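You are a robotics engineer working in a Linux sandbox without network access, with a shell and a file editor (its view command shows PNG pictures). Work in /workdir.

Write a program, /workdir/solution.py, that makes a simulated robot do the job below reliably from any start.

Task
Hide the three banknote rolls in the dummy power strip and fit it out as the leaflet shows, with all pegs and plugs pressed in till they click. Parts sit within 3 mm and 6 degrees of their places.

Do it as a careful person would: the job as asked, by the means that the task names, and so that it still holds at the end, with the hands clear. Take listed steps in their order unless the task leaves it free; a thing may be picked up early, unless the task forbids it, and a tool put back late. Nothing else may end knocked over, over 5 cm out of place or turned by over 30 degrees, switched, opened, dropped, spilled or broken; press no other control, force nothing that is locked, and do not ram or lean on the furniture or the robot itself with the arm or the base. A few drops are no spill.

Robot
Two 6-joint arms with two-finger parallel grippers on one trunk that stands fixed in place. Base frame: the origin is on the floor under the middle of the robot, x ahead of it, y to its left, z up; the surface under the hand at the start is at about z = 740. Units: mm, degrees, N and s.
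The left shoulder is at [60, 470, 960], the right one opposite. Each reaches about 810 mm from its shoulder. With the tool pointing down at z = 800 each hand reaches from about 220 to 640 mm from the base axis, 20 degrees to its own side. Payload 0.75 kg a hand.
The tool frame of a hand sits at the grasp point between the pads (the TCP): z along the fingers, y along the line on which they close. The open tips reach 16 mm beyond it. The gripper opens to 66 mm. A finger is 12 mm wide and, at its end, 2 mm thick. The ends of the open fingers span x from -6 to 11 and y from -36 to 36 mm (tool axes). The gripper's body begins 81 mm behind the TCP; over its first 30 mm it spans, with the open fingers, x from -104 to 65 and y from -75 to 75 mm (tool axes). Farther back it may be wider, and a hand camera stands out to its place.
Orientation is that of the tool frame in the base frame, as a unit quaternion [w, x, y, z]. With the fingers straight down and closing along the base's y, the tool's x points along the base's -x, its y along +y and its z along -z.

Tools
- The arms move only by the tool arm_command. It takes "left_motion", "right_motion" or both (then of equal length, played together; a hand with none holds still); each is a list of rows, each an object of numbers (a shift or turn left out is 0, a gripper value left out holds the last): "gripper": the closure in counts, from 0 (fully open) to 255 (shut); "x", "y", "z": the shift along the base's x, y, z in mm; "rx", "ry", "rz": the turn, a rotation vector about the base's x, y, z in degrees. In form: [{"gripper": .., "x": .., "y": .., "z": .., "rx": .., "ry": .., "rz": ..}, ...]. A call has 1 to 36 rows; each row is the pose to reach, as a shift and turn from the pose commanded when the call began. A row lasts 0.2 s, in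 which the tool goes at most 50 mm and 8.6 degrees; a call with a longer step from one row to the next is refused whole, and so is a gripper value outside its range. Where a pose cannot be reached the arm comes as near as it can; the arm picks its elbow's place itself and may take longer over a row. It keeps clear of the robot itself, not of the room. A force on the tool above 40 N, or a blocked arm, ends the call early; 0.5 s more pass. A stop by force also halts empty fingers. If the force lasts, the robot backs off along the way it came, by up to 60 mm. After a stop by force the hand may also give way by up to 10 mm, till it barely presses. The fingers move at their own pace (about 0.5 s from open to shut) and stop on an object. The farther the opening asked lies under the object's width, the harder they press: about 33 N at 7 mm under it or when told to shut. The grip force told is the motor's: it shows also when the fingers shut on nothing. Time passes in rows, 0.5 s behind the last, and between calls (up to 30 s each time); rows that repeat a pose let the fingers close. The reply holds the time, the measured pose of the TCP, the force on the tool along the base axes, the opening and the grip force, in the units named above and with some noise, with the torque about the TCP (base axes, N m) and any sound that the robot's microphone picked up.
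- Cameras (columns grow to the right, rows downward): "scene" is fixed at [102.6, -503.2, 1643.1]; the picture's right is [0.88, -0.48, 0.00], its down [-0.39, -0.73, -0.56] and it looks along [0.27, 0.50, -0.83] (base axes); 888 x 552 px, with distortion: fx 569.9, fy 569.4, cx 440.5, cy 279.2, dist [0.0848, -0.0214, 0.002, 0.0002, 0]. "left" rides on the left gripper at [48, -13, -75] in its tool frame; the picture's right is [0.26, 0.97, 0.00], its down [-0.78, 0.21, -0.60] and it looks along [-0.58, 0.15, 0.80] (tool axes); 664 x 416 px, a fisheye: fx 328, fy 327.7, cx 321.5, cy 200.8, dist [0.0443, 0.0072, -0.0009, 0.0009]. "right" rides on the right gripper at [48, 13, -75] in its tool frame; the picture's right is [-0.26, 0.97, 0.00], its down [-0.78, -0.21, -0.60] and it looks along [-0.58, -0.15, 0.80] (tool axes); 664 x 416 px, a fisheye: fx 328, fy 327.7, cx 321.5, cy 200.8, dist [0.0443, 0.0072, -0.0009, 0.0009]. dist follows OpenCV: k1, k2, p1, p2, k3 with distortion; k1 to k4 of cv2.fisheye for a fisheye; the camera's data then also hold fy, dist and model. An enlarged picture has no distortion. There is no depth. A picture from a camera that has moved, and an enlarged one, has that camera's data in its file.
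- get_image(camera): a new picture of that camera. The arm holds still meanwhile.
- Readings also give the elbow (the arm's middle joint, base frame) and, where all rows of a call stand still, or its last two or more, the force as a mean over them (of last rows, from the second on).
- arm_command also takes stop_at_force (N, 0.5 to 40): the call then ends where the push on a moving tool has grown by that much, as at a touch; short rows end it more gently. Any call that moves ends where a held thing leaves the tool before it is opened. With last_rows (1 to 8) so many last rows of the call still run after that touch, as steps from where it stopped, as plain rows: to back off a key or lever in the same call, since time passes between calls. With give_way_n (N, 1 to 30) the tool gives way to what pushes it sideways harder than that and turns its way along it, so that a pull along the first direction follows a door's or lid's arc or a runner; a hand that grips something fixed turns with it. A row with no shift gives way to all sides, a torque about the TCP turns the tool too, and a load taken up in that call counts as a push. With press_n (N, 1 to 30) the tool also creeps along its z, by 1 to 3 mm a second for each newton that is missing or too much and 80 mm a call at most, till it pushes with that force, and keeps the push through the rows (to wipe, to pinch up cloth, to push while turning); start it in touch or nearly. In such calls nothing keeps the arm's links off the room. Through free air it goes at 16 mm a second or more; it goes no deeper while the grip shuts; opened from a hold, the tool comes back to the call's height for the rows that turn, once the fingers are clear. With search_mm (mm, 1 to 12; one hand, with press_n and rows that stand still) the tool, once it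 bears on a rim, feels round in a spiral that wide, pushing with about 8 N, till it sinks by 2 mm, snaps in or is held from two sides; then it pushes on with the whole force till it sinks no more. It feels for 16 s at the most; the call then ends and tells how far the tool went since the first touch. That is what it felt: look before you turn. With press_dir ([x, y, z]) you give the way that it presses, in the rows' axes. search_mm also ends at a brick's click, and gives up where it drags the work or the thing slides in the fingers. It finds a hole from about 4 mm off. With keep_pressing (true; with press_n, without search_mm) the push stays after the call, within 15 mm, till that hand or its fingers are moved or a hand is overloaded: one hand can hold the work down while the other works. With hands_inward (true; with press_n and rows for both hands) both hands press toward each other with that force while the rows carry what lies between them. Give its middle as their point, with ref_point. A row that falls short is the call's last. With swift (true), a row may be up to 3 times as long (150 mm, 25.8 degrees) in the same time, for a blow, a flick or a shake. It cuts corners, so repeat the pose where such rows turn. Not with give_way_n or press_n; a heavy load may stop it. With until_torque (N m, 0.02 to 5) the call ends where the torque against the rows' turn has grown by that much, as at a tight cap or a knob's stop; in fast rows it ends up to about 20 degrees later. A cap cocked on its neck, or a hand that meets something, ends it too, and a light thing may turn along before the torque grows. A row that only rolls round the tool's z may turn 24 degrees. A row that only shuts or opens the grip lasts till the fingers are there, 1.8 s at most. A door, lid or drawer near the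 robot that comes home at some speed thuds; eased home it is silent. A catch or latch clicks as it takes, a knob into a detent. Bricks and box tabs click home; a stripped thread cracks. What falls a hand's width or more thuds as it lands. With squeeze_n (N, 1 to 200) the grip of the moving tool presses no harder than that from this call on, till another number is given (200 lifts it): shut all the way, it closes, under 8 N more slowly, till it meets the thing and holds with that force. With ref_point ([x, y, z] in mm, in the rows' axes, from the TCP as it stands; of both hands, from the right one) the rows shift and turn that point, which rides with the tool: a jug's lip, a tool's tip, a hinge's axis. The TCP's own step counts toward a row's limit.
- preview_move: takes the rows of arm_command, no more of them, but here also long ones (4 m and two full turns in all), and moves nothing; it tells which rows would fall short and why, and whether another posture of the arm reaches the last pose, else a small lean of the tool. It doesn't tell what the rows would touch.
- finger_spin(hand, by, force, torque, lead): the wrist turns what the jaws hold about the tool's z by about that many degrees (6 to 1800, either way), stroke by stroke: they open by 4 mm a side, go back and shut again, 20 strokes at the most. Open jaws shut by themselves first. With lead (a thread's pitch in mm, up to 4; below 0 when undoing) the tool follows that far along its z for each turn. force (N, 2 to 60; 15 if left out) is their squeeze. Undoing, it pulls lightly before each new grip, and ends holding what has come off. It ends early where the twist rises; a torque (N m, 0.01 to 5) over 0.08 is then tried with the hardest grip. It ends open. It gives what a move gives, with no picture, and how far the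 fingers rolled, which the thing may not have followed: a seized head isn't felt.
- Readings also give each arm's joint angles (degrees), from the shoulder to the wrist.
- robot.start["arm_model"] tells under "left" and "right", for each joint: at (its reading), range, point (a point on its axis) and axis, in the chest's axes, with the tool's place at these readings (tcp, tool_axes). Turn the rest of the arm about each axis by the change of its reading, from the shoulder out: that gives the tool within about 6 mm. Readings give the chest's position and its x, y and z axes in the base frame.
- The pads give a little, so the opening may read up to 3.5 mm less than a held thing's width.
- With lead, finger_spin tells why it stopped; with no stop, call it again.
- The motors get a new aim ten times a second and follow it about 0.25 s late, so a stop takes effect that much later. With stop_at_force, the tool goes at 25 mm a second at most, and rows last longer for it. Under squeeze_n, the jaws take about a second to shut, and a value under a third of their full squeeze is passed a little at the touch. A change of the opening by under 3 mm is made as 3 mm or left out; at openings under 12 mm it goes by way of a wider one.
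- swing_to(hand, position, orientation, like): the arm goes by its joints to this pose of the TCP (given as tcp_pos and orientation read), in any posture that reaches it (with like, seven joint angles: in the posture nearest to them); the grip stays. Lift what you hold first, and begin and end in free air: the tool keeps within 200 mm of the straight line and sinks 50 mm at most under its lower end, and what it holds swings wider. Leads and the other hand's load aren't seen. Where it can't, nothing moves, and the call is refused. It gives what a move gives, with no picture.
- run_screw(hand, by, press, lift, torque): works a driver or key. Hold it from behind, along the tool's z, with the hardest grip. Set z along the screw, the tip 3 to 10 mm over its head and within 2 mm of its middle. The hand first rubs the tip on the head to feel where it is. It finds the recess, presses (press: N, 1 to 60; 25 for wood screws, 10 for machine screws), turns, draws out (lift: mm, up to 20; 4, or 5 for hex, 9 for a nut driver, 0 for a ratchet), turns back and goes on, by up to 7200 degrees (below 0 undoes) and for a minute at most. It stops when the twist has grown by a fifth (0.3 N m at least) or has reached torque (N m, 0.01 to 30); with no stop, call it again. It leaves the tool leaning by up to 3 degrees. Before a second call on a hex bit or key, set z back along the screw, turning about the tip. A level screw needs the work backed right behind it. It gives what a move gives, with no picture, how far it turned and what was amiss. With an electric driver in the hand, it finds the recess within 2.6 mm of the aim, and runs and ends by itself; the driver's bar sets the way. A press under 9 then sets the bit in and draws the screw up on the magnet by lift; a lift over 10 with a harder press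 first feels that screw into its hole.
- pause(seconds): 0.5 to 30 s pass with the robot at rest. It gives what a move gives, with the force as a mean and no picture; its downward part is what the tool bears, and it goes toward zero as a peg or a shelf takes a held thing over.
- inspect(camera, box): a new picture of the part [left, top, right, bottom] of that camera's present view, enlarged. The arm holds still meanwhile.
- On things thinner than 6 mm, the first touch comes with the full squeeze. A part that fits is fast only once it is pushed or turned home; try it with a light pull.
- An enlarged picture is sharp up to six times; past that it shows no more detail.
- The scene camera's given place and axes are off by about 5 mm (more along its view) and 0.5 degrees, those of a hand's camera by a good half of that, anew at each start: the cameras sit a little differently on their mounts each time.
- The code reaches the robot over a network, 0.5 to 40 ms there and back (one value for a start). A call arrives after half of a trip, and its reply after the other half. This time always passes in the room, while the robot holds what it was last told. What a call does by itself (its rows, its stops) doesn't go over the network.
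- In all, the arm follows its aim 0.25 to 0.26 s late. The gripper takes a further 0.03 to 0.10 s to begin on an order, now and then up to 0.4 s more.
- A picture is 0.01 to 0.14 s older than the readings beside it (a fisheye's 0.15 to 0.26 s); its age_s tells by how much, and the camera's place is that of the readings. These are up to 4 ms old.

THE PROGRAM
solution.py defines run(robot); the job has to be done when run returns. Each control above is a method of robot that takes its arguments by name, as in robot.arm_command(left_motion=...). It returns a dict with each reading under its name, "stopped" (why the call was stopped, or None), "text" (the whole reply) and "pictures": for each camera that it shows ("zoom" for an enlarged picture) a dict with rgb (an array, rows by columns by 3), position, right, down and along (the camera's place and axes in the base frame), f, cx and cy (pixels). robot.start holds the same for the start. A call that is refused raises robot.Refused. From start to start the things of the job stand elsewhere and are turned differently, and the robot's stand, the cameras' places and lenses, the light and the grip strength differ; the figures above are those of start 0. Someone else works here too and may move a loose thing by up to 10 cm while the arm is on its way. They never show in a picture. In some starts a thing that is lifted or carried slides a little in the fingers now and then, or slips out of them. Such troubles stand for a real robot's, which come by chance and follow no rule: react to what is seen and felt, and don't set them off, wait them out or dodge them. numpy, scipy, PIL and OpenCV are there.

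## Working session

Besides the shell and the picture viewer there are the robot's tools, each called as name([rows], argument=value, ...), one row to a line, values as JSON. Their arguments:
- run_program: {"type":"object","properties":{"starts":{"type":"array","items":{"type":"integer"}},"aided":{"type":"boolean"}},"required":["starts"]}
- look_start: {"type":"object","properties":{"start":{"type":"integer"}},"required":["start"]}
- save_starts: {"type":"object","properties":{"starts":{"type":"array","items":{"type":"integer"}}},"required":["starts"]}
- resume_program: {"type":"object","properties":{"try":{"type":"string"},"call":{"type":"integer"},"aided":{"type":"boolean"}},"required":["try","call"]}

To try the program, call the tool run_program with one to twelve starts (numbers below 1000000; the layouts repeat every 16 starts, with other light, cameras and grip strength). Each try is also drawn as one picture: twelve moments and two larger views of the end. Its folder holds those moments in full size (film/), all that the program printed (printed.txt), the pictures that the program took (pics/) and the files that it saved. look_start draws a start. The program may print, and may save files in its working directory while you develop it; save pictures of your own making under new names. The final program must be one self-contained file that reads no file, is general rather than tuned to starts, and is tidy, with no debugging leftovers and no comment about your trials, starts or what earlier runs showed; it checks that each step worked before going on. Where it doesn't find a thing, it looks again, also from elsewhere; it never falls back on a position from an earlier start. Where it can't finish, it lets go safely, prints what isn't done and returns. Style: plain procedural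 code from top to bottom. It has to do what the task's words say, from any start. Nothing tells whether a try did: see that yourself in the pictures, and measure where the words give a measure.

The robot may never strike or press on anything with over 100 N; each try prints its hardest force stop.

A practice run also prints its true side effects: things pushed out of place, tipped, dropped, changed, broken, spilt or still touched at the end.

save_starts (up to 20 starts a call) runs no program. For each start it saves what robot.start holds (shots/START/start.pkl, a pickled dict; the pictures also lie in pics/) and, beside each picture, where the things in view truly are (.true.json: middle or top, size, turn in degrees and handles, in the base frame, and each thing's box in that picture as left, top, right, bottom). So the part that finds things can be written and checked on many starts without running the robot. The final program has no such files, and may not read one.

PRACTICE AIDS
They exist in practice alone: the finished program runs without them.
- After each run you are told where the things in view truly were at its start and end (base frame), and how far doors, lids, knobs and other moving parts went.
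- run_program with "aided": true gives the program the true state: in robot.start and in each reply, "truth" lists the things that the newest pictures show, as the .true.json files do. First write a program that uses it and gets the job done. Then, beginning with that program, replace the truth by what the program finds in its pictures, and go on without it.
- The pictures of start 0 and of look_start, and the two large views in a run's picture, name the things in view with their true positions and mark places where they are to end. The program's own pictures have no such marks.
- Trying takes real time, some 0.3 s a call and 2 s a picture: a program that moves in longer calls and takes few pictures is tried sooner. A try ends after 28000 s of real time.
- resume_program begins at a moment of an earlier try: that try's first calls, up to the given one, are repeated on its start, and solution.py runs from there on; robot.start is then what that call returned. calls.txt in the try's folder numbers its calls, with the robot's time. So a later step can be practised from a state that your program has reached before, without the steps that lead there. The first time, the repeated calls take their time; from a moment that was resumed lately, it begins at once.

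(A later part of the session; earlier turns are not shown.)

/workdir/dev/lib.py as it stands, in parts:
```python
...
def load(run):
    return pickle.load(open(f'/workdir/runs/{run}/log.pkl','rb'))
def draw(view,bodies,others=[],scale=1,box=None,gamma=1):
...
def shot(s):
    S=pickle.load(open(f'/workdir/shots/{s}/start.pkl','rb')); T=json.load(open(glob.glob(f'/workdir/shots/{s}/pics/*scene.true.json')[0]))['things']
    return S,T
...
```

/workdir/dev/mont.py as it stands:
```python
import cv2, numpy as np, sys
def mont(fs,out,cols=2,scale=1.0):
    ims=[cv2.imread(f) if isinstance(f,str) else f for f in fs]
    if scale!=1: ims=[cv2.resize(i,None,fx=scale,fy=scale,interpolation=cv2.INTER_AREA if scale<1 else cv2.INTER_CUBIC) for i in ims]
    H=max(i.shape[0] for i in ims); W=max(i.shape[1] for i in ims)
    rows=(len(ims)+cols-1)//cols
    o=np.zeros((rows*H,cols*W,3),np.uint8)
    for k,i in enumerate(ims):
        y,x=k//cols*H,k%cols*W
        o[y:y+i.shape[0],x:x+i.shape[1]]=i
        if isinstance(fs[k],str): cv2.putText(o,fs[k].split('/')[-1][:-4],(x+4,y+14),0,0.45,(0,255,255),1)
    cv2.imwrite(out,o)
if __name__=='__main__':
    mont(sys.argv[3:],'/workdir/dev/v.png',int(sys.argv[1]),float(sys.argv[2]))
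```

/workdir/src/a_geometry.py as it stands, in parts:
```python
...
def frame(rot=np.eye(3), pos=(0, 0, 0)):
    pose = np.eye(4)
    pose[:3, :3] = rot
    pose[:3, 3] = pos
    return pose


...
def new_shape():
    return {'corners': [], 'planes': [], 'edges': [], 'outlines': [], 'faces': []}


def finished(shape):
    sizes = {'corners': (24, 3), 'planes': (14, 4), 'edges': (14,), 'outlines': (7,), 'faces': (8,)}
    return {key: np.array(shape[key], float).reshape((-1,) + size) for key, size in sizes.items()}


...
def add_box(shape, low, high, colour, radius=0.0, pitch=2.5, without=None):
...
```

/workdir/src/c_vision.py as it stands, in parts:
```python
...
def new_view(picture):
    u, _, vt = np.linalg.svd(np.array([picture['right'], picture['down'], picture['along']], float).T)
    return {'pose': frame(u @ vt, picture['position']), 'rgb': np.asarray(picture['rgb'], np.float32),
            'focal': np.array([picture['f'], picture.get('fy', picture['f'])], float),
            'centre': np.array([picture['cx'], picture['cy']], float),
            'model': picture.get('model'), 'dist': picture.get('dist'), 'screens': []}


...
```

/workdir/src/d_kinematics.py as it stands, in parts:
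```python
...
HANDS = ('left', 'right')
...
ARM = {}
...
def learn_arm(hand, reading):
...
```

```bash
cd /workdir; cat src/b_parts.py src/c_vision.py
```

```text
# ---------------------------------------------------------------- the things of the job
# All places are given in the board's frame, which lies on the board's surface under the middle of the
# strip's base, with y along the strip toward its dark end.

PITCH = 54.0
PEG_HOLE = 148.0
BASE_TOP = 30.0
TABLE = -8.0
PLUG_HOLDERS = [(x, y) for x in (30, -65) for y in (-240, -325)]
PEG_HOLDERS = [(-170, -240), (-170, -300)]
STICK_HOLDER = (-170, -365, 13)
ROLL_HOLDERS = [(x, 245) for x in (40, -20, -80)]
ROLL_CRADLES = [(0, 82), (0, 0), (0, -82)]


def add_cradle(shape, x, y, floor):
    for end in (-1, 1):
        add_box(shape, (x - 6, y + 35 * end - 1.5, floor), (x + 6, y + 35 * end + 1.5, floor + 11), 'none', without=-1)
        for side in (-1, 1):
            post = np.array([x + 13.3 * side, y + 21.5 * end, floor])
            add_box(shape, post - (1.5, 1.5, 0), post + (1.5, 1.5, 11), 'none', without=-1)


def board_shape():
    shape = new_shape()
    add_block(shape, (-234, -419.3, TABLE), (84, 419.3, 0))
    add_box_edges(shape, (-234, -419.3, TABLE), (84, 419.3, 0), 0, 6, without=-1)
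    add_opening(shape, -75, 0, 154, 414.2, 0, 6)
    add_patch(shape, (-222, -407, 0), (72, 407, 0), EZ, 'board', 20)
    add_box_edges(shape, (-29, -162, 0), (29, 162, BASE_TOP), 0, 4, without=-1)
    add_opening(shape, 0, 0, 26.6, 134.2, BASE_TOP, 4)
    add_block(shape, (-29, -162, 0), (29, 162, 3))
    for side in (-1, 1):
        add_block(shape, (26.6 * side, -162, 0), (29 * side, 162, BASE_TOP))
        add_block(shape, (-29, 134.2 * side, 0), (29, 162 * side, BASE_TOP))
        add_ring(shape, 0, PEG_HOLE * side, BASE_TOP, 3.4, hole=True)
        add_edge(shape, (29 * side, -138, 0), (29 * side, 138, 0), side * EX, -EZ, 0, 4)
    for x, y in PLUG_HOLDERS:
        add_box(shape, (x - 13, y - 18, 0), (x + 13, y + 18, 20), 'wood', 0.4, 4)
        for side in (-1, 1):
            add_ring(shape, x, y + 9.5 * side, 20, 3, hole=True)
    for x, y in PEG_HOLDERS:
        add_box(shape, (x - 11, y - 11, 0), (x + 11, y + 11, 35), 'wood', 0.4, 4)
        add_ring(shape, x, y, 35, 3.8, hole=True)
    x, y, z = STICK_HOLDER
    add_box(shape, (x - 9, y - 13, 0), (x + 9, y + 13, z), 'wood', 0.4, 4)
    return finished(shape)


def add_grid(shape, half, bottom, top, colour):
    """The rails, ribs and pierced ends round a row of five square openings."""
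    borders = [-162] + [k * PITCH + side * half for k in range(-2, 3) for side in (-1, 1)] + [162]
    for y0, y1 in zip(borders[::2], borders[1::2]):
        add_block(shape, (-29, y0, bottom), (29, y1, top))
        add_patch(shape, (-24, y0 + 2, top), (24, y1 - 2, top), EZ, colour, 10)
    for k in range(-2, 3):
        add_opening(shape, 0, k * PITCH, half, half, top, 4)
    for side in (-1, 1):
        add_block(shape, (side * half, -162, bottom), (side * 29, 162, top))
        add_patch(shape, (side * half, -160, top), (side * 29, 160, top), EZ, colour, 10)
        add_ring(shape, 0, side * PEG_HOLE, top, 3.7, hole=True)


def deck_shape():
    shape = new_shape()
    add_box_edges(shape, (-29, -162, 4.6), (29, 162, 16), 0, 4)
    add_block(shape, (-26, -133, 0), (26, 133, 5))
    add_block(shape, (-29, -162, 5), (29, 162, 10))
    add_grid(shape, 21.5, 10, 16, 'grey')
    return finished(shape)


def face_frame_shape():
    shape = new_shape()
    add_box_edges(shape, (-29, -162, 0), (29, 162, 12), 0, 4)
    add_grid(shape, 19.2, 0, 12, 'white')
    return finished(shape)


def insert_shape(colour):
    shape = new_shape()
    add_box(shape, (-21, -21, 0), (21, 21, 6), colour, 0.5)
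    add_box(shape, (-18.5, -18.5, 6), (18.5, 18.5, 23.5), colour, 0.3, without=-1)
    if colour == 'black':
        add_box(shape, (-12, -8, 22.5), (12, 8, 27.6), 'red', 1, without=-1)
    else:
        for side in (-1, 1):
            add_ring(shape, 0, 9.5 * side, 23.5, 2.45, hole=True, pitch=1.2)
    return finished(shape)


def roll_shape():
    shape = new_shape()
    add_turned(shape, 0, 0, [(-32.3, 10), (-31.3, 11), (31.3, 11), (32.3, 10)], 'note')
    for side in (-1, 1):
        add_ring(shape, 0, 0, 32.2 * side, 10.4, side)
    return finished(shape)


def peg_shape():
    shape = new_shape()
    add_turned(shape, 0, 0, [(-34.6, 1), (-31.6, 2.9), (0, 2.9)], 'black', 1.5)
    add_turned(shape, 0, 0, [(0, 8.9), (10, 8.9)], 'black', 1.5)
    add_ring(shape, 0, 0, -34.6, 1, -1, pitch=1)
    add_ring(shape, 0, 0, 0, 8.8, -1)
    add_ring(shape, 0, 0, 10, 8.8)
    add_patch(shape, (-6, -6, 10), (6, 6, 10), EZ, 'black')
    return finished(shape)


def plug_shape(name):
    shape = new_shape()
    for side in (-1, 1):
        add_turned(shape, 0, 9.5 * side, [(-19, 0.8), (-17, 2), (0, 2)], 'steel', 1.5)
        add_ring(shape, 0, 9.5 * side, -19, 0.8, -1, pitch=1)
    if name == 'charger':
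        add_box(shape, (-13, -18, 0), (13, 18, 42), 'white', 0.7)
        add_opening(shape, 0, 0, 2.75, 6.4, 42, 1.5)
    elif name == 'adaptor':
        add_box(shape, (-16, -21, 0), (16, 21, 48), 'black', 3)
    elif name == 'repeller':
        add_box(shape, (-20, -20, 0), (20, 20, 30), 'teal', 4)
    else:
        dome = [(23 + 19 * np.sin(a), 19 * np.cos(a)) for a in np.radians(np.arange(0, 89, 11))]
        add_turned(shape, 0, 0, [(0, 20), (18, 20)], 'pink')
        add_turned(shape, 0, 0, [(18, 19)] + dome, 'white')
        add_ring(shape, 0, 0, 0, 20, -1)
        add_ring(shape, 0, 0, 18, 20)
        add_patch(shape, (-13, -13, 0), (13, 13, 0), -EZ, 'pink', 6)
    return finished(shape)


def stick_shape():
    shape = new_shape()
    add_box(shape, (-2.25, -6, -11), (2.25, 6, 0), 'steel', 0, 1.5, without=1)
    add_box(shape, (-4.5, -8.5, 0), (4.5, 8.5, 22), 'purple', 1, 2)
    add_box(shape, (-4.5, -8.5, 22), (4.5, 8.5, 46), 'white', 2.5, 2)
    return finished(shape)


# ---------------------------------------------------------------- cameras and edge fitting


def new_view(picture):
    u, _, vt = np.linalg.svd(np.array([picture['right'], picture['down'], picture['along']], float).T)
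    return {'pose': frame(u @ vt, picture['position']), 'rgb': np.asarray(picture['rgb'], np.float32),
            'focal': np.array([picture['f'], picture.get('fy', picture['f'])], float),
            'centre': np.array([picture['cx'], picture['cy']], float),
            'model': picture.get('model'), 'dist': picture.get('dist'), 'screens': []}


def distorted(view, xy):
    r2 = xy[..., :1] ** 2 + xy[..., 1:] ** 2
    k = view['dist']
    if view['model'] == 'fisheye':
        r = np.sqrt(r2) + 1e-9
        t = np.arctan(r)
        return xy * (t / r * np.polyval([k[3], k[2], k[1], k[0], 1], t * t))
    if view['model'] == 'radial':
        r2 = np.minimum(r2, 2.0)
        tangential = 2 * xy[..., :1] * xy[..., 1:] * [k[2], k[3]] + (r2 + 2 * xy ** 2) * [k[3], k[2]]
        return xy * np.polyval([k[4], k[1], k[0], 1], r2) + tangential
    return xy


def project(view, points):
    local = apply(inverse(view['pose']), points)
    return distorted(view, local[..., :2] / np.maximum(local[..., 2:], 1.0)) * view['focal'] + view['centre']


def pixels_per_mm(view, points):
    return view['focal'][0] / length(points - view['pose'][:3, 3])


def in_picture(view, points):
    pixels = project(view, points)
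    ahead = unit(points - view['pose'][:3, 3]) @ view['pose'][:3, 2] > 0.45
    return ahead & np.all((pixels > 3) & (pixels < np.array(view['rgb'].shape[1::-1]) - 4), -1)


def sample(image, pixels):
    flat = np.asarray(pixels, np.float32).reshape(-1, 2)
    padded = np.resize(flat, (len(flat) // 2048 + 1, 2048, 2))
    values = cv2.remap(image, padded, None, cv2.INTER_LINEAR, borderMode=cv2.BORDER_REPLICATE)
    return values.reshape((-1,) + image.shape[2:])[:len(flat)].reshape(pixels.shape[:-1] + image.shape[2:])


def contour(shape, pose, eye):
    """The edge samples that face the eye, as rows of point, outward normal, length and outline flag."""
    eye = apply(inverse(pose), eye)
    edges = shape['edges']
    sight = unit(eye - edges[:, :3])
    face_a, face_b = np.sum(edges[:, 6:9] * sight, 1), np.sum(edges[:, 9:12] * sight, 1)
    bisector = unit(edges[:, 6:9] + edges[:, 9:12])
    normal = np.cross(edges[:, 3:6], sight)
    seen_length = length(normal)
    normal = unit(normal) * np.where(np.sum(normal * bisector, 1) < 0, -1, 1)[:, None]
    outline = np.minimum(face_a, face_b) <= 0
    facing = (seen_length > 0.25) & np.where(outline, np.maximum(face_a, face_b) > 0.03,
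                                             (np.minimum(face_a, face_b) > 0.15) & (edges[:, 12] < 1.6))
    points = edges[:, :3] + edges[:, 12:13] * np.where(outline[:, None], normal, bisector)
    rows = [np.c_[points, normal, seen_length * edges[:, 13], outline][facing]]
    turned = shape['outlines']
    sight = eye - turned[:, :3]
    cosine = (turned[:, 3] - turned[:, 5] * sight[:, 2] / turned[:, 4]) / (length(sight[:, :2]) + 1e-6)
    for side in (-1, 1) if len(turned) else ():
        angle = np.arctan2(sight[:, 1], sight[:, 0]) + side * np.arccos(cosine.clip(-1, 1))
        radial = np.c_[np.cos(angle), np.sin(angle), 0 * angle]
        rows.append(np.c_[turned[:, :3] + turned[:, 3:4] * radial, turned[:, 4:5] * radial + turned[:, 5:6] * EZ,
                          turned[:, 6] * length(unit(sight)[:, :2]), np.ones(len(turned))][np.abs(cosine) < 0.98])
    return moved_samples(pose, np.vstack(rows))


def moved_samples(pose, rows):
    return np.c_[apply(pose, rows[:, :3]), rows[:, 3:6] @ pose[:3, :3].T, rows[:, 6:]]


def visible_edges(view, bodies, screens):
    eye = view['pose'][:3, 3]
    edges = np.vstack([contour(shape, pose, eye) for shape, pose in bodies])
    edges = edges[in_picture(view, edges[:, :3])]
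    lifted = edges[:, :3] + 0.5 * edges[:, 3:6] * edges[:, 7:8] + unit(eye - edges[:, :3])
    return edges[~hidden(lifted, eye, bodies + screens + view['screens'])]


def edge_pixels(view, edges):
    """Where the edge samples fall in the picture, and the direction across them there."""
    pixels = project(view, edges[:, :3])
    return pixels, unit(project(view, edges[:, :3] + 0.1 * edges[:, 3:6]) - pixels)


def find_edges(view, pixels, across, reach):
    """For each sample, the offset (pixels, across the edge) of the best step in the picture, and its weight."""
    stride = max(0.7, reach / 10)
    offsets = stride * np.arange(-int(reach / stride) - 3, int(reach / stride) + 4)
    line = pixels[:, None] + offsets[:, None] * across[:, None]
    along = across[:, None, ::-1] * [1, -1]
    profile = sum(sample(view['rgb'], line + t * along) for t in (-1.8, -0.6, 0.6, 1.8)) / 4
    change = length(profile[:, 3:] + profile[:, 2:-1] - profile[:, 1:-2] - profile[:, :-3]) / 2
    contrast = change / (profile.mean((1, 2))[:, None] + 16)
    offsets = (offsets[1:-2] + offsets[2:-1]) / 2
    peaks = (change[:, 1:-1] >= change[:, :-2]) & (change[:, 1:-1] > change[:, 2:])
    merit = peaks * np.tanh(contrast[:, 1:-1] / 0.4) * np.exp(-(offsets[1:-1] / reach) ** 2)
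    best, rows = np.argmax(merit, 1) + 1, np.arange(len(pixels))
    before, peak, after = (change[rows, best + d] for d in (-1, 0, 1))
    between = np.clip(0.5 * (before - after) / np.minimum(before - 2 * peak + after, -1e-6), -1, 1)
    weight = np.clip((contrast[rows, best] - 0.04) / 0.2, 0, 1) * (merit[rows, best - 1] > 0)
    return offsets[best] + stride * between, weight


def pixel_slopes(view, points, pivot):
    """Pixel motion of the points per mm of shift and per degree of turn about the pivot."""
    per_mm = np.moveaxis(project(view, points + 0.01 * np.eye(3)[:, None]) - project(view, points), 0, -1) / 0.01
    return np.concatenate([per_mm, np.radians(np.cross((points - pivot)[:, None], per_mm))], -1)


def edge_distances(view):
    """For eight directions, each pixel's distance from the nearest edge that runs that way."""
    if 'distances' not in view:
        smooth = cv2.GaussianBlur(np.log(view['rgb'] + 16), (0, 0), 0.9)
        dx, dy = cv2.Sobel(smooth, -1, 1, 0), cv2.Sobel(smooth, -1, 0, 1)
        xx, yy, xy = np.sum(dx * dx, 2), np.sum(dy * dy, 2), np.sum(dx * dy, 2)
        angle, strength = 0.5 * np.arctan2(2 * xy, xx - yy), 500 * np.sqrt(xx + yy)
        ridge = cv2.Canny((strength * np.cos(angle)).astype(np.int16), (strength * np.sin(angle)).astype(np.int16),
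                          110, 220, L2gradient=True) > 0
        view['distances'] = np.stack([
            cv2.distanceTransform((~(ridge & (np.abs(np.cos(angle - k * np.pi / 8)) > 0.93))).astype(np.uint8),
                                  cv2.DIST_L2, 3) for k in range(8)]).clip(0, 200)
    return view['distances']


def cells(image, pixels):
    """Row and column indices of the pixels, kept inside the image."""
    column, row = np.moveaxis(np.rint(pixels).astype(np.int32), -1, 0)
    return row.clip(0, image.shape[0] - 1), column.clip(0, image.shape[1] - 1)


def on_edges(view, pixels, across, blur):
    """How well (0 to 1) each pixel lies on an edge of its own direction."""
    bins = np.round(np.arctan2(across[:, 1], across[:, 0]) * 8 / np.pi).astype(int) % 8
    return 1 / (1 + (edge_distances(view)[(bins,) + cells(view['rgb'], pixels)] / blur) ** 2)


def thinned(rows, count):
    return rows[np.unique(np.linspace(0, len(rows) - 1, count).astype(int))] if len(rows) > count else rows


def search_step(sights, pivot, covariance):
    """The step, within the covariance, that lays the edge samples of each (view, edges) on its picture's edges."""
    sights = [(view, thinned(edges, 240)) for view, edges in sights]
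    root = np.linalg.cholesky(covariance + 1e-9 * np.eye(6))
    scales = [np.median(length(length(pixel_slopes(view, edges[:, :3], pivot) @ root))) for view, edges in sights]
    if max(scales) < 2.5:
        return np.zeros(6)
    count = int(np.clip(60 * max(scales), 300, 2500))
    tries, scatter = np.vstack([np.zeros(6), 1.2 * RANDOM.normal(size=(count, 6))]), 0.5
    while True:
        steps = tries @ root.T
        rots = np.swapaxes(Rotation.from_rotvec(steps[:, 3:], degrees=True).as_matrix(), 1, 2)
        score = -0.003 * np.sum(tries ** 2, 1)
        for (view, edges), scale in zip(sights, scales):
            pixels = project(view, (edges[:, :3] - pivot) @ rots + (pivot + steps[:, None, :3]))
            agreement = on_edges(view, pixels, edge_pixels(view, edges)[1], max(1.2, 0.5 * scatter * scale))
            score += agreement.sum(1) / sum(len(rows) for _, rows in sights)
        best = np.argsort(-score)[:max(8, int(60 * scatter))]
        if scatter * max(scales) <= 3:
            return steps[best[0]]
        scatter *= 0.62
        parents = tries[best]
        tries = np.vstack([parents, parents[RANDOM.integers(len(parents), size=count // 2)]
                           + scatter * RANDOM.normal(size=(count // 2, 6))])


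def fit(views, bodies, screens, pivot, covariance):
    """Fit the bodies, as one rigid group that may move about the pivot within the covariance, to the views.

    Returns the step, the information that the pictures gave about it, the number of edge samples in view
    and the share of them that matched.
    """
    step, information, matched = np.zeros(6), np.zeros((6, 6)), np.zeros(0)
    firmness = np.linalg.inv(covariance + 1e-9 * np.eye(6))
    for reaches in ((), (5, 3.5), (2.5, 2, 2)):
        move = motion(pivot, step)
        moved = [(shape, move @ pose) for shape, pose in bodies]
        sights = [(view, moved_samples(inverse(move), visible_edges(view, moved, screens))) for view in views]
        sights = [(view, thinned(edges, 1500)) for view, edges in sights if len(edges) > 5]
        if not sights:
            return np.zeros(6), np.zeros((6, 6)), 0, 0.0
        if not reaches:
            step = search_step(sights, pivot, covariance)
        for reach in reaches:
            information, pull, matched = np.zeros((6, 6)), -firmness @ step, []
            for view, edges in sights:
                edges = moved_samples(motion(pivot, step), edges)
                pixels, across = edge_pixels(view, edges)
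                offset, weight = find_edges(view, pixels, across, reach)
                slopes = np.einsum('ni,nij->nj', across, pixel_slopes(view, edges[:, :3], pivot + step[:3]))
                noise = np.hypot(0.5, 0.2 * pixels_per_mm(view, edges[:, :3]))
                matched.extend((np.abs(offset) < 1.8 * noise) & (weight > 0.1))
                weight = weight / (1 + (offset / np.maximum(0.35 * reach, noise)) ** 2) ** 2 / (2 * noise) ** 2
                information += slopes.T @ (slopes * weight[:, None])
                pull += slopes.T @ (offset * weight)
            step = step + np.linalg.solve(information + firmness, pull)
    return step, information, len(matched), np.mean(matched)
```

```bash
cd /workdir; cat src/d_kinematics.py dev/lib.py dev/exp_head.py
```

```text
# ---------------------------------------------------------------- arm kinematics

HANDS = ('left', 'right')
SIDE = {'left': 1, 'right': -1}
ARM = {}
DOWNWARD = frame(np.diag([-1.0, 1, -1]))


def learn_arm(hand, reading):
    model = reading['arm_model'][hand]
    points, angles = np.array(model['point']), model['at']
    upper = points[3] - points[1]
    ARM[hand] = {'shoulder': points[1] + np.round(reading['chest position']),
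                 'upper': np.linalg.norm(upper), 'fore': np.linalg.norm(points[5] - points[3]),
                 'tool': np.linalg.norm(model['tcp'] - points[5]),
                 'crook': np.degrees(np.arctan2(np.hypot(*upper[:2]), upper[2])) - angles[1],
                 'range': np.delete(model['range'], 2, 0)}


def spin(axis, degrees):
    """Rotation matrices about a coordinate axis (0, 1 or 2) for an array of angles."""
    c, s = np.cos(np.radians(degrees)), np.sin(np.radians(degrees))
    i, j = (axis + 1) % 3, (axis + 2) % 3
    rot = np.zeros(np.shape(degrees) + (3, 3))
    rot[..., axis, axis], rot[..., i, i], rot[..., j, j], rot[..., j, i], rot[..., i, j] = 1, c, c, s, -s
    return rot


def chain(hand, q):
    """Tool pose, joint axes and a point on each axis, for the joint angles q."""
    arm, side = ARM[hand], SIDE[hand]
    waist = spin(2, -side * q[0])
    elbow = arm['shoulder'] + arm['upper'] * (waist @ spin(1, q[1] + arm['crook']))[:, 2]
    fore = waist @ spin(1, q[1] + q[2] - 90)
    wrist = elbow + arm['fore'] * fore[:, 0]
    rolled = fore @ spin(0, -side * q[3])
    tool = rolled @ spin(1, q[4]) @ spin(0, -side * q[5]) @ spin(1, 90)
    axes = [-side * EZ, waist[:, 1], waist[:, 1], -side * fore[:, 0], rolled[:, 1], -side * tool[:, 2]]
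    points = [arm['shoulder'], arm['shoulder'], elbow, wrist, wrist, wrist]
    return frame(tool, wrist + arm['tool'] * tool[:, 2]), np.array(axes), np.array(points)


def forward(hand, q):
    return chain(hand, q)[0]


def jacobian(hand, q, point=None):
    """Shift (mm) of the point and turn (degrees) of the tool per degree of each joint."""
    pose, axes, points = chain(hand, q)
    lever = (pose[:3, 3] if point is None else point) - points
    return np.vstack([np.radians(np.cross(axes, lever)).T, axes.T])


def backward(hand, poses):
    """Joint angles (elbow up, wrist bent downward) for an array of tool poses, and the reach to spare."""
    arm, side = ARM[hand], SIDE[hand]
    wrist = poses[..., :3, 3] - arm['tool'] * poses[..., :3, 2] - arm['shoulder']
    level, span = np.hypot(wrist[..., 0], wrist[..., 1]), np.linalg.norm(wrist, axis=-1)
    a, b = arm['upper'], arm['fore']
    bend = np.degrees(np.arccos(np.clip((span ** 2 - a * a - b * b) / (2 * a * b), -1, 1)))
    lift = np.degrees(np.arccos(np.clip((span ** 2 + a * a - b * b) / (2 * a * span), -1, 1)))
    azimuth = np.degrees(np.arctan2(wrist[..., 1], wrist[..., 0]))
    shoulder = np.degrees(np.arctan2(level, wrist[..., 2])) - lift - arm['crook']
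    elbow = bend + arm['crook']
    fore = spin(2, azimuth) @ spin(1, shoulder + elbow - 90)
    rest = np.swapaxes(fore, -1, -2) @ poses[..., :3, :3] @ spin(1, -90)
    pitch = np.degrees(np.arccos(np.clip(rest[..., 0, 0], -1, 1)))
    roll_a = np.degrees(np.arctan2(rest[..., 1, 0], -rest[..., 2, 0]))
    roll_b = np.degrees(np.arctan2(rest[..., 0, 1], rest[..., 0, 2]))
    return np.stack([-side * azimuth, shoulder, elbow, -side * roll_a, pitch, -side * roll_b], -1), a + b - span


def read_pose(hand, reading):
    w, x, y, z = reading[hand + '_orientation']
    return frame(Rotation.from_quat([x, y, z, w]).as_matrix(), reading[hand + '_tcp_pos'])


def read_joints(hand, reading):
    """The joint readings, sharpened with the finer reading of the tool's place."""
    q = np.delete(reading[hand + '_joint angles'], 2)
    weights = np.array([0.5, 0.5, 0.5, 1, 1, 1])
    slope = jacobian(hand, q) * weights[:, None]
    miss = step_between(forward(hand, q), read_pose(hand, reading)) * weights
    return q + np.linalg.solve(slope.T @ slope + np.eye(6), slope.T @ miss)
import pickle,sys,glob,json,time,os
sys.path.insert(0,'/workdir/dev')
for _f in sorted(glob.glob('/workdir/src/[a-y]_*.py')):
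    exec(compile(open(_f).read(),_f,'exec'))
np.set_printoptions(suppress=True,precision=2,linewidth=200)
def load(run):
    return pickle.load(open(f'/workdir/runs/{run}/log.pkl','rb'))
def draw(view,bodies,others=[],scale=1,box=None,gamma=1):
    im=(255*(view['rgb'][...,::-1]/255)**gamma).astype(np.uint8); o=np.zeros(2)
    if box is not None:
        box=[max(0,int(b)) for b in box]; im=im[box[1]:box[3],box[0]:box[2]]; o=np.array(box[:2])
    im=cv2.resize(im,None,fx=scale,fy=scale,interpolation=cv2.INTER_CUBIC)
    if bodies:
      e=visible_edges(view,bodies,others)
      for u,ol in zip((project(view,e[:,:3])-o+.5)*scale-.5,e[:,7]):
        cv2.circle(im,(int(u[0]*16),int(u[1]*16)),14,(255,0,255) if ol else (0,255,255),-1,cv2.LINE_AA,4)
    return im
def crop(view,bodies,point,mm,size=360,others=[],gamma=1):
    u=project(view,np.array(point,float)); r=max(8,int(mm*pixels_per_mm(view,np.array(point,float)))); H,W=view['rgb'].shape[:2]
    u=np.clip(u,0,[W-1,H-1])
    return draw(view,bodies,others,size/(2*r),[u[0]-r,u[1]-r,u[0]+r,u[1]+r],gamma)
def shot(s):
    S=pickle.load(open(f'/workdir/shots/{s}/start.pkl','rb')); T=json.load(open(glob.glob(f'/workdir/shots/{s}/pics/*scene.true.json')[0]))['things']
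    return S,T
from mont import mont
import pickle, time
LOG=[]; ROB=[None]; CMD={}; LAST={}
def call(name,**k):
    t=time.time()
    r=getattr(ROB[0],name)(**k)
    LAST.update(r)
    LOG.append((name,k,dict(r),time.time()-t,{h:CMD[h].copy() for h in CMD}))
    return r
def begin(robot):
    ROB[0]=robot; LAST.update(robot.start)
    for h in HANDS: learn_arm(h,robot.start); CMD[h]=read_joints(h,robot.start)
    LOG.append(('start',{},dict(robot.start),0,dict(CMD)))
def goq(tg,grip=None,rate=6,hold=0):
    N=max(1,int(np.ceil(max(max(np.abs(q-CMD[h]).max()/rate,np.abs(q-CMD[h]).sum()/8,np.abs(q-CMD[h])[:3].sum()/3.5) for h,q in tg.items()))))
    q0={h:CMD[h].copy() for h in tg}
    for a in range(0,N,18):
        k={}
        for h,q in tg.items():
            T0=forward(h,CMD[h]); rows=[]
            for i in list(range(a,min(N,a+18)))+[min(N,a+18)-1]*hold:
                CMD[h]=q0[h]+(q-q0[h])*(i+1)/N
                rows.append(dict(zip(('x','y','z','rx','ry','rz'),map(float,step_between(T0,forward(h,CMD[h])))),**({} if grip is None else {'gripper':grip})))
            k[h+'_motion']=rows
        r=call('arm_command',**k)
        if r['stopped']: print('STOPPED',r['stopped'])
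    return r
def O(p,yaw,tilt,roll=0): return shift(p)@turn(EZ,yaw)@turn(EY,-tilt)@DOWNWARD@turn(EZ,roll)
def go(tg,**k): return goq({h:backward(h,T)[0] for h,T in tg.items()},**k)
def end(): pickle.dump(LOG,open('log.pkl','wb'))
```

View /workdir/start0/pics/000_scene.png

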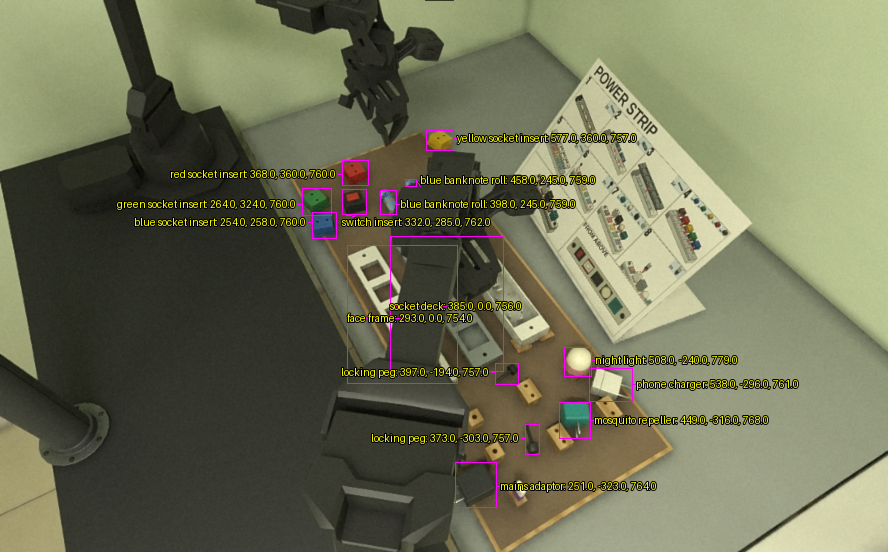

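```bash
cd /workdir; cat dev/mont.py; cat dev/fingerfit.py; cat dev/camfit.py; cat dev/e1.py; python3 - <<'E'
exec(open('dev/lib.py').read())
for s in range(16):
    S,T=shot(s)
    if s==0:
        print(S.keys()); 
        for t in T: print(t)
E
```

```text
import cv2, numpy as np, sys
def mont(fs,out,cols=2,scale=1.0):
    ims=[cv2.imread(f) if isinstance(f,str) else f for f in fs]
    if scale!=1: ims=[cv2.resize(i,None,fx=scale,fy=scale,interpolation=cv2.INTER_AREA if scale<1 else cv2.INTER_CUBIC) for i in ims]
    H=max(i.shape[0] for i in ims); W=max(i.shape[1] for i in ims)
    rows=(len(ims)+cols-1)//cols
    o=np.zeros((rows*H,cols*W,3),np.uint8)
    for k,i in enumerate(ims):
        y,x=k//cols*H,k%cols*W
        o[y:y+i.shape[0],x:x+i.shape[1]]=i
        if isinstance(fs[k],str): cv2.putText(o,fs[k].split('/')[-1][:-4],(x+4,y+14),0,0.45,(0,255,255),1)
    cv2.imwrite(out,o)
if __name__=='__main__':
    mont(sys.argv[3:],'/workdir/dev/v.png',int(sys.argv[1]),float(sys.argv[2]))
from lib import *
from scipy.optimize import least_squares
L=load('006_start4'); V=[]
for i,l in enumerate(L):
    if l[0]=='arm_command': last=l
    if l[0]=='get_image' and i>120 and l[1]['camera']=='left':
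        v=new_view(l[2]['pictures']['left']); v['pose']=inverse(read_pose('left',last[2]))@v['pose']; v['w']=last[2]['left_grip_width']; V.append(v)
M=V[0]['pose'].copy(); M[:3,3]=np.mean([v['pose'][:3,3] for v in V],0); M[:3,:3]=Rotation.from_matrix([v['pose'][:3,:3] for v in V]).mean().as_matrix()
for v in V: v['pose']=M; v['g']=4 ; v['id']=0
V=V[:3]
k=1
for s in range(16):
    S,T=shot(s)
    for h in HANDS:
        v=new_view(S['pictures'][h]); v['pose']=inverse(read_pose(h,S))@v['pose']; v['w']=S[h+'_grip_width']; v['id']=k; v['h']=h; k+=1; V.append(v)
print(np.array([v['pose'][:3,3] for v in V[3:11]]).T,[v['w'] for v in V])
def lines(p,w):
    xa,xb,za,zb,y0,ndx,ndy,fdx,fdy,ya=p; out=[]
    for s in(-1,1):
        A=np.array([xa,y0,za]);B=np.array([xb,y0,zb]);A2=A+[0,ya,0]
        for a,b,n,t in((A,B,(0,-1,0),np.linspace(.15,.85,8)),(A2,A2+np.array([ndx,ndy,-1])*26,(1,1,0),np.linspace(.08,1,16)),(B,B+np.array([fdx,fdy,-1])*45,(0,-1,0),np.linspace(.04,1,20))):
            P=a+t[:,None]*(b-a)+[0,w/2,0]; D=np.tile(unit(b-a),(len(t),1)); N=np.tile(n,(len(t),1))
            out.append(np.c_[P,D,N]*[1,s,1,1,s,1,1,s,1])
    return np.vstack(out)
def edges(v,p,c):
    E=lines(p,v['w']); E[:,:3]=apply(motion(v['pose'][:3,3],c),E[:,:3]); n=unit(np.cross(E[:,3:6],E[:,:3]-v['pose'][:3,3])); n*=np.sign(np.sum(n*E[:,6:9],1))[:,None]
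    return np.c_[E[:,:3],n]
p=np.array([13.2,2.7,18,19.3,.3,.35,.6,-.35,.08,.5]); C=np.zeros((k,6))
def solve(p,C,Vs,reach,freep):
    tg=[]
    for v in Vs:
        px,ac=edge_pixels(v,edges(v,p,C[v['id']])); off,w=find_edges(v,px,ac,reach); tg.append((px+off[:,None]*ac,ac,w))
    ids=sorted({v['id'] for v in Vs})
    def res(x):
        r=[]
        pp=x[:10] if freep else p; cc=dict(zip(ids,x[10:].reshape(-1,6)))
        for v,(u,ac,w) in zip(Vs,tg): r.append(np.sum((project(v,edges(v,pp,cc[v['id']])[:,:3])-u)*ac,1)*np.sqrt(w))
        return np.concatenate(r+[(x[10:].reshape(-1,6)/[4,4,4,.5,.5,.5]).ravel()*.5,(x[:10]-p)*.01])
    r=least_squares(res,np.r_[p,C[ids].ravel()],loss='soft_l1',f_scale=.5,max_nfev=8)
    C[ids]=r.x[10:].reshape(-1,6); return r.x[:10],np.median(abs(r.fun))
for reach in(14,10,6,4,3,2): p,m=solve(p,C,V[:3],reach,True)
print(p,m,C[0])
for v in V[3:]:
    best=None
    dark=(v['rgb'].mean(2)<80).astype(np.float32); cand=np.c_[RANDOM.normal(size=(400,3))*3.5,np.zeros((400,3))]
    sc=[]
    for c in cand:
        px,ac=edge_pixels(v,edges(v,p,c)); sc.append(np.mean(on_edges(v,px,ac,3)+.5*(sample(dark,px-4*ac)-sample(dark,px+4*ac))))
    C[v['id']]=cand[np.argmax(sc)]
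    for reach in(6,4,2.5): _,m=solve(p,C,[v],reach,False)
    v['m']=m
print(np.array([v['m'] for v in V[3:]]))
for h in HANDS:
    c=C[[v['id'] for v in V[3:] if v['h']==h]]; print(h,'mean',c.mean(0),'median',np.median(c,0),'sd',c.std(0))
pickle.dump((p,C),open('finger.pkl','wb'))
ims=[]
for v in V[0:1]+V[3:8]:
    im=draw(v,[],gamma=.7,scale=1)
    for u in project(v,edges(v,p,C[v['id']])[:,:3]): cv2.circle(im,(int(u[0]*16),int(u[1]*16)),14,(255,0,255),-1,16,4)
    ims.append(im[60:330,60:620])
mont(ims,'v.png',2,1.2)
from lib import *
def truth_bodies(T):
    dk=np.array([t for t in T if t['name']=='socket deck'][0]['centre']); o=dk+[93,0,-8]
    B=[(board_shape(),shift(o))]
    for t in T:
        c=np.array(t['centre']); n=t['name']
        if n=='socket deck': B.append((deck_shape(),shift(c-[0,0,8])))
        elif n=='face frame': B.append((face_frame_shape(),shift(c-[0,0,6])@turn(EZ,t['yaw']+90)))
        elif 'roll' in n: B.append((roll_shape(),shift(c)@turn(EX,90)))
    return B
if __name__=='__main__':
  for run in sys.argv[1:]:
    L=load(run); B=truth_bodies(L[0][2]['truth']); out=[]; ims=[]
    for h in HANDS: learn_arm(h,L[0][2])
    last=None
    for l in L[1:]:
        if l[0]=='arm_command': last=l; continue
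        if l[0]!='get_image' or l[1]['camera']=='scene': continue
        h=l[1]['camera']; v=new_view(l[2]['pictures'][h]); tool=read_pose(h,last[2]); prior=v['pose'].copy(); piv=tool[:3,3]
        C=np.diag([6,6,6,3,3,3.])**2; t=time.time()
        e=joined_edges(v,B,[]); px=project(v,e['points']); dark=sample(v['log'].mean(2),px)<np.log(16+45); e={k:a[~(dark&(px[:,1]>90))] for k,a in e.items()}
        if len(e['points'])<30: continue
        s=search_motion(v,e,piv,C,3000)
        v['pose']=inverse(moved_about(frame(),piv,s))@prior
        _,cov,m=refine(v,(piv,prior,C),B,[],[],(6,4,3,2,2,2))
        true=v['pose']@inverse(prior)@tool; d=step_between(tool,true); q=read_joints(h,last[2])
        out.append(dict(h=h,q=q,tool=tool,true=true,cov=cov,m=m,cam=v['pose'],prior=prior,cmd=last[4][h],F=last[2][h+'_ft_force'],M=last[2][h+'_moment']))
        if len(out)%12==1: ims.append(draw(v,B))
    pickle.dump(out,open(f'camfit_{run}.pkl','wb'))
    mont(ims,'v.png',3,.8)
def run(robot):
    begin(robot)
    try:
        h='left'; T=O((420,350,900),0,10)
        go({h:T},grip=255); q0=CMD[h].copy()
        row=lambda A,B: dict(zip(('x','y','z','rx','ry','rz'),map(float,step_between(A,B))))
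        cur=T
        for j,st,n in ((4,.08,24),(5,.08,24),(3,.08,24),(1,.2,20)):
            for i in range(n):
                s=np.zeros(6); s[j]=st*i; G=nudged(T,s); g=backward(h,G)[0]; d=np.array([1.2,3,-2.5,1.5,1.5,1.5])
                call('arm_command',left_motion=[row(cur,forward(h,g-d*a)) for a in (1,1,1,.6,.3,0,0,0)]); cur=G
                LOG[-1][4][h]=g
    finally: end()
dict_keys(['stopped', 'text', 'clock', 'left_tcp_pos', 'left_orientation', 'left_ft_force', 'left_moment', 'left_grip_width', 'left_grasp_force', 'left_joint angles', 'left_elbow', 'right_tcp_pos', 'right_orientation', 'right_ft_force', 'right_moment', 'right_grip_width', 'right_grasp_force', 'right_joint angles', 'right_elbow', 'chest position', 'chest axes', 'pictures', 'arm_model'])
{'name': 'blue banknote roll', 'centre': [518.0, 245.0, 759.0], 'size': [22.0, 22.0, 65.0], 'yaw': 0.0, 'tilt': 90, 'foot_top_z': [748.0, 770.0]}
{'name': 'blue banknote roll', 'centre': [458.0, 245.0, 759.0], 'size': [22.0, 22.0, 65.0], 'yaw': 0.0, 'tilt': 90, 'foot_top_z': [748.0, 770.0], 'box': [405, 179, 416, 186]}
{'name': 'blue banknote roll', 'centre': [398.0, 245.0, 759.0], 'size': [22.0, 22.0, 65.0], 'yaw': 0.0, 'tilt': 90, 'foot_top_z': [748.0, 770.0], 'box': [380, 190, 396, 214]}
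{'name': 'socket deck', 'centre': [385.0, 0.0, 756.0], 'size': [324.0, 58.0, 16.0], 'yaw': -90.0, 'tilt': 0, 'foot_top_z': [748.0, 764.0], 'box': [390, 236, 503, 371]}
{'name': 'switch insert', 'centre': [332.0, 285.0, 762.0], 'size': [42.0, 42.0, 28.0], 'yaw': -100.0, 'tilt': 0, 'foot_top_z': [748.0, 776.0], 'box': [342, 189, 366, 214]}
{'name': 'red socket insert', 'centre': [368.0, 360.0, 760.0], 'size': [42.0, 42.0, 24.0], 'yaw': -90.0, 'tilt': 0, 'foot_top_z': [748.0, 772.0], 'box': [342, 160, 368, 185]}
{'name': 'yellow socket insert', 'centre': [577.0, 360.0, 757.0], 'size': [42.0, 42.0, 24.0], 'yaw': 19.0, 'tilt': 12, 'foot_top_z': [740.0, 775.0], 'box': [426, 130, 453, 150]}
{'name': 'green socket insert', 'centre': [264.0, 324.0, 760.0], 'size': [42.0, 42.0, 24.0], 'yaw': -80.0, 'tilt': 0, 'foot_top_z': [748.0, 772.0], 'box': [302, 188, 331, 215]}
{'name': 'blue socket insert', 'centre': [254.0, 258.0, 760.0], 'size': [42.0, 42.0, 24.0], 'yaw': -16.0, 'tilt': 0, 'foot_top_z': [748.0, 772.0], 'box': [312, 212, 336, 238]}
{'name': 'face frame', 'centre': [293.0, 0.0, 754.0], 'size': [324.0, 58.0, 12.0], 'yaw': -90.0, 'tilt': 0, 'foot_top_z': [748.0, 760.0], 'box': [347, 245, 457, 383]}
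{'name': 'locking peg', 'centre': [397.0, -194.0, 757.0], 'size': [18.0, 18.0, 45.0], 'yaw': 100.0, 'tilt': 90, 'foot_top_z': [747.0, 767.0], 'box': [495, 363, 518, 384]}
{'name': 'locking peg', 'centre': [373.0, -303.0, 757.0], 'size': [18.0, 18.0, 45.0], 'yaw': -20.0, 'tilt': 90, 'foot_top_z': [747.0, 767.0], 'box': [525, 424, 539, 454]}
{'name': 'phone charger', 'centre': [538.0, -296.0, 761.0], 'size': [36.0, 26.0, 61.0], 'yaw': -141.0, 'tilt': 90, 'foot_top_z': [748.0, 774.0], 'box': [589, 368, 632, 401]}
{'name': 'mains adaptor', 'centre': [251.0, -323.0, 764.0], 'size': [42.0, 32.0, 67.0], 'yaw': 87.0, 'tilt': 90, 'foot_top_z': [748.0, 780.0], 'box': [455, 462, 496, 507]}
{'name': 'night light', 'centre': [508.0, -240.0, 779.0], 'size': [40.0, 40.0, 61.0], 'yaw': -90.0, 'tilt': 0, 'foot_top_z': [749.0, 810.0], 'box': [564, 347, 591, 376]}
{'name': 'mosquito repeller', 'centre': [449.0, -316.0, 768.0], 'size': [40.0, 40.0, 49.0], 'yaw': -116.0, 'tilt': 90, 'foot_top_z': [748.0, 788.0], 'box': [559, 402, 590, 438]}
```

```bash
cd /workdir/dev; python3 - <<'E'
from lib import *
L=load('006_start4')
seen=set()
for l in L:
    if l[0] not in seen:
        seen.add(l[0]); print(l[0],[k for k in l[2].keys()], list(l[2].get('pictures',{}).keys()))
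for h in HANDS: learn_arm(h,L[0][2])
print(ARM['left'])
import collections
D=collections.defaultdict(list)
for s in range(16):
    S,T=shot(s)
    for t in T: D[t['name']].append((t['tilt'],int(t['centre'][2]-748)))
for k,v in D.items(): print(k,sorted(collections.Counter(v).items()))
B=pickle.load(open('boards.pkl','rb')); print(type(B), B[0] if not isinstance(B,dict) else list(B.items())[0])
pl=new_shape(); add_box(pl,(-200,-600,813),(190,600,833),'black',0,8); pl=finished(pl)
ims=[]
for s in (0,5,9,10):
    S,T=shot(s); v=new_view(S['pictures']['scene']); ims.append(draw(v,[(pl,frame())],gamma=.6))
mont(ims,'v.png',2,.9)
E
```

```text
start ['stopped', 'text', 'clock', 'left_tcp_pos', 'left_orientation', 'left_ft_force', 'left_moment', 'left_grip_width', 'left_grasp_force', 'left_joint angles', 'left_elbow', 'right_tcp_pos', 'right_orientation', 'right_ft_force', 'right_moment', 'right_grip_width', 'right_grasp_force', 'right_joint angles', 'right_elbow', 'chest position', 'chest axes', 'truth', 'pictures', 'arm_model'] ['scene', 'right', 'left']
arm_command ['stopped', 'text', 'clock', 'left_tcp_pos', 'left_orientation', 'left_ft_force', 'left_moment', 'left_grip_width', 'left_grasp_force', 'left_joint angles', 'left_elbow', 'right_tcp_pos', 'right_orientation', 'right_ft_force', 'right_moment', 'right_grip_width', 'right_grasp_force', 'right_joint angles', 'right_elbow', "left joints allow a turn about the tool's z of", "right joints allow a turn about the tool's z of", 'chest position', 'chest axes', 'truth', 'pictures'] []
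get_image ['stopped', 'text', 'taken', 'truth', 'pictures'] ['left']
inspect ['stopped', 'text', '3.35 times; it has an f, cx and cy of its own', 'truth', 'pictures'] ['zoom']
{'shoulder': array([ 60., 470., 960.]), 'upper': np.float64(305.8830168544831), 'fore': np.float64(300.03073175926494), 'tool': np.float64(199.8154398438719), 'crook': np.float64(11.218828116164573), 'range': array([[-175.,  175.],
       [-104.,   70.],
       [   2.,  178.],
       [-175.,  175.],
       [-105.,  126.],
       [-175.,  175.]])}
blue banknote roll [((90, 11), 48)]
socket deck [((0, 8), 16)]
switch insert [((0, 14), 16)]
red socket insert [((0, 12), 16)]
yellow socket insert [((0, 4), 5), ((0, 12), 7), ((12, 8), 1), ((12, 9), 1), ((14, 9), 1), ((15, 10), 1)]
green socket insert [((0, 12), 16)]
blue socket insert [((0, 12), 16)]
face frame [((0, 6), 16)]
locking peg [((79, 7), 1), ((89, 9), 3), ((90, 9), 25), ((94, 3), 1), ((96, 3), 1), ((180, 14), 1)]
phone charger [((0, 31), 1), ((83, 8), 1), ((90, 5), 3), ((90, 13), 11)]
mains adaptor [((0, 34), 1), ((90, 16), 15)]
night light [((0, 31), 1), ((90, 12), 1), ((90, 20), 5), ((97, 12), 1), ((97, 13), 4), ((97, 20), 1), ((97, 21), 3)]
mosquito repeller [((90, 20), 16)]
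<class 'dict'> (0, array([[  1.  ,  -0.01,  -0.01, 473.91],
       [  0.01,   1.  ,   0.  ,   2.66],
       [  0.01,  -0.  ,   1.  , 745.74],
       [  0.  ,   0.  ,   0.  ,   1.  ]]))
```

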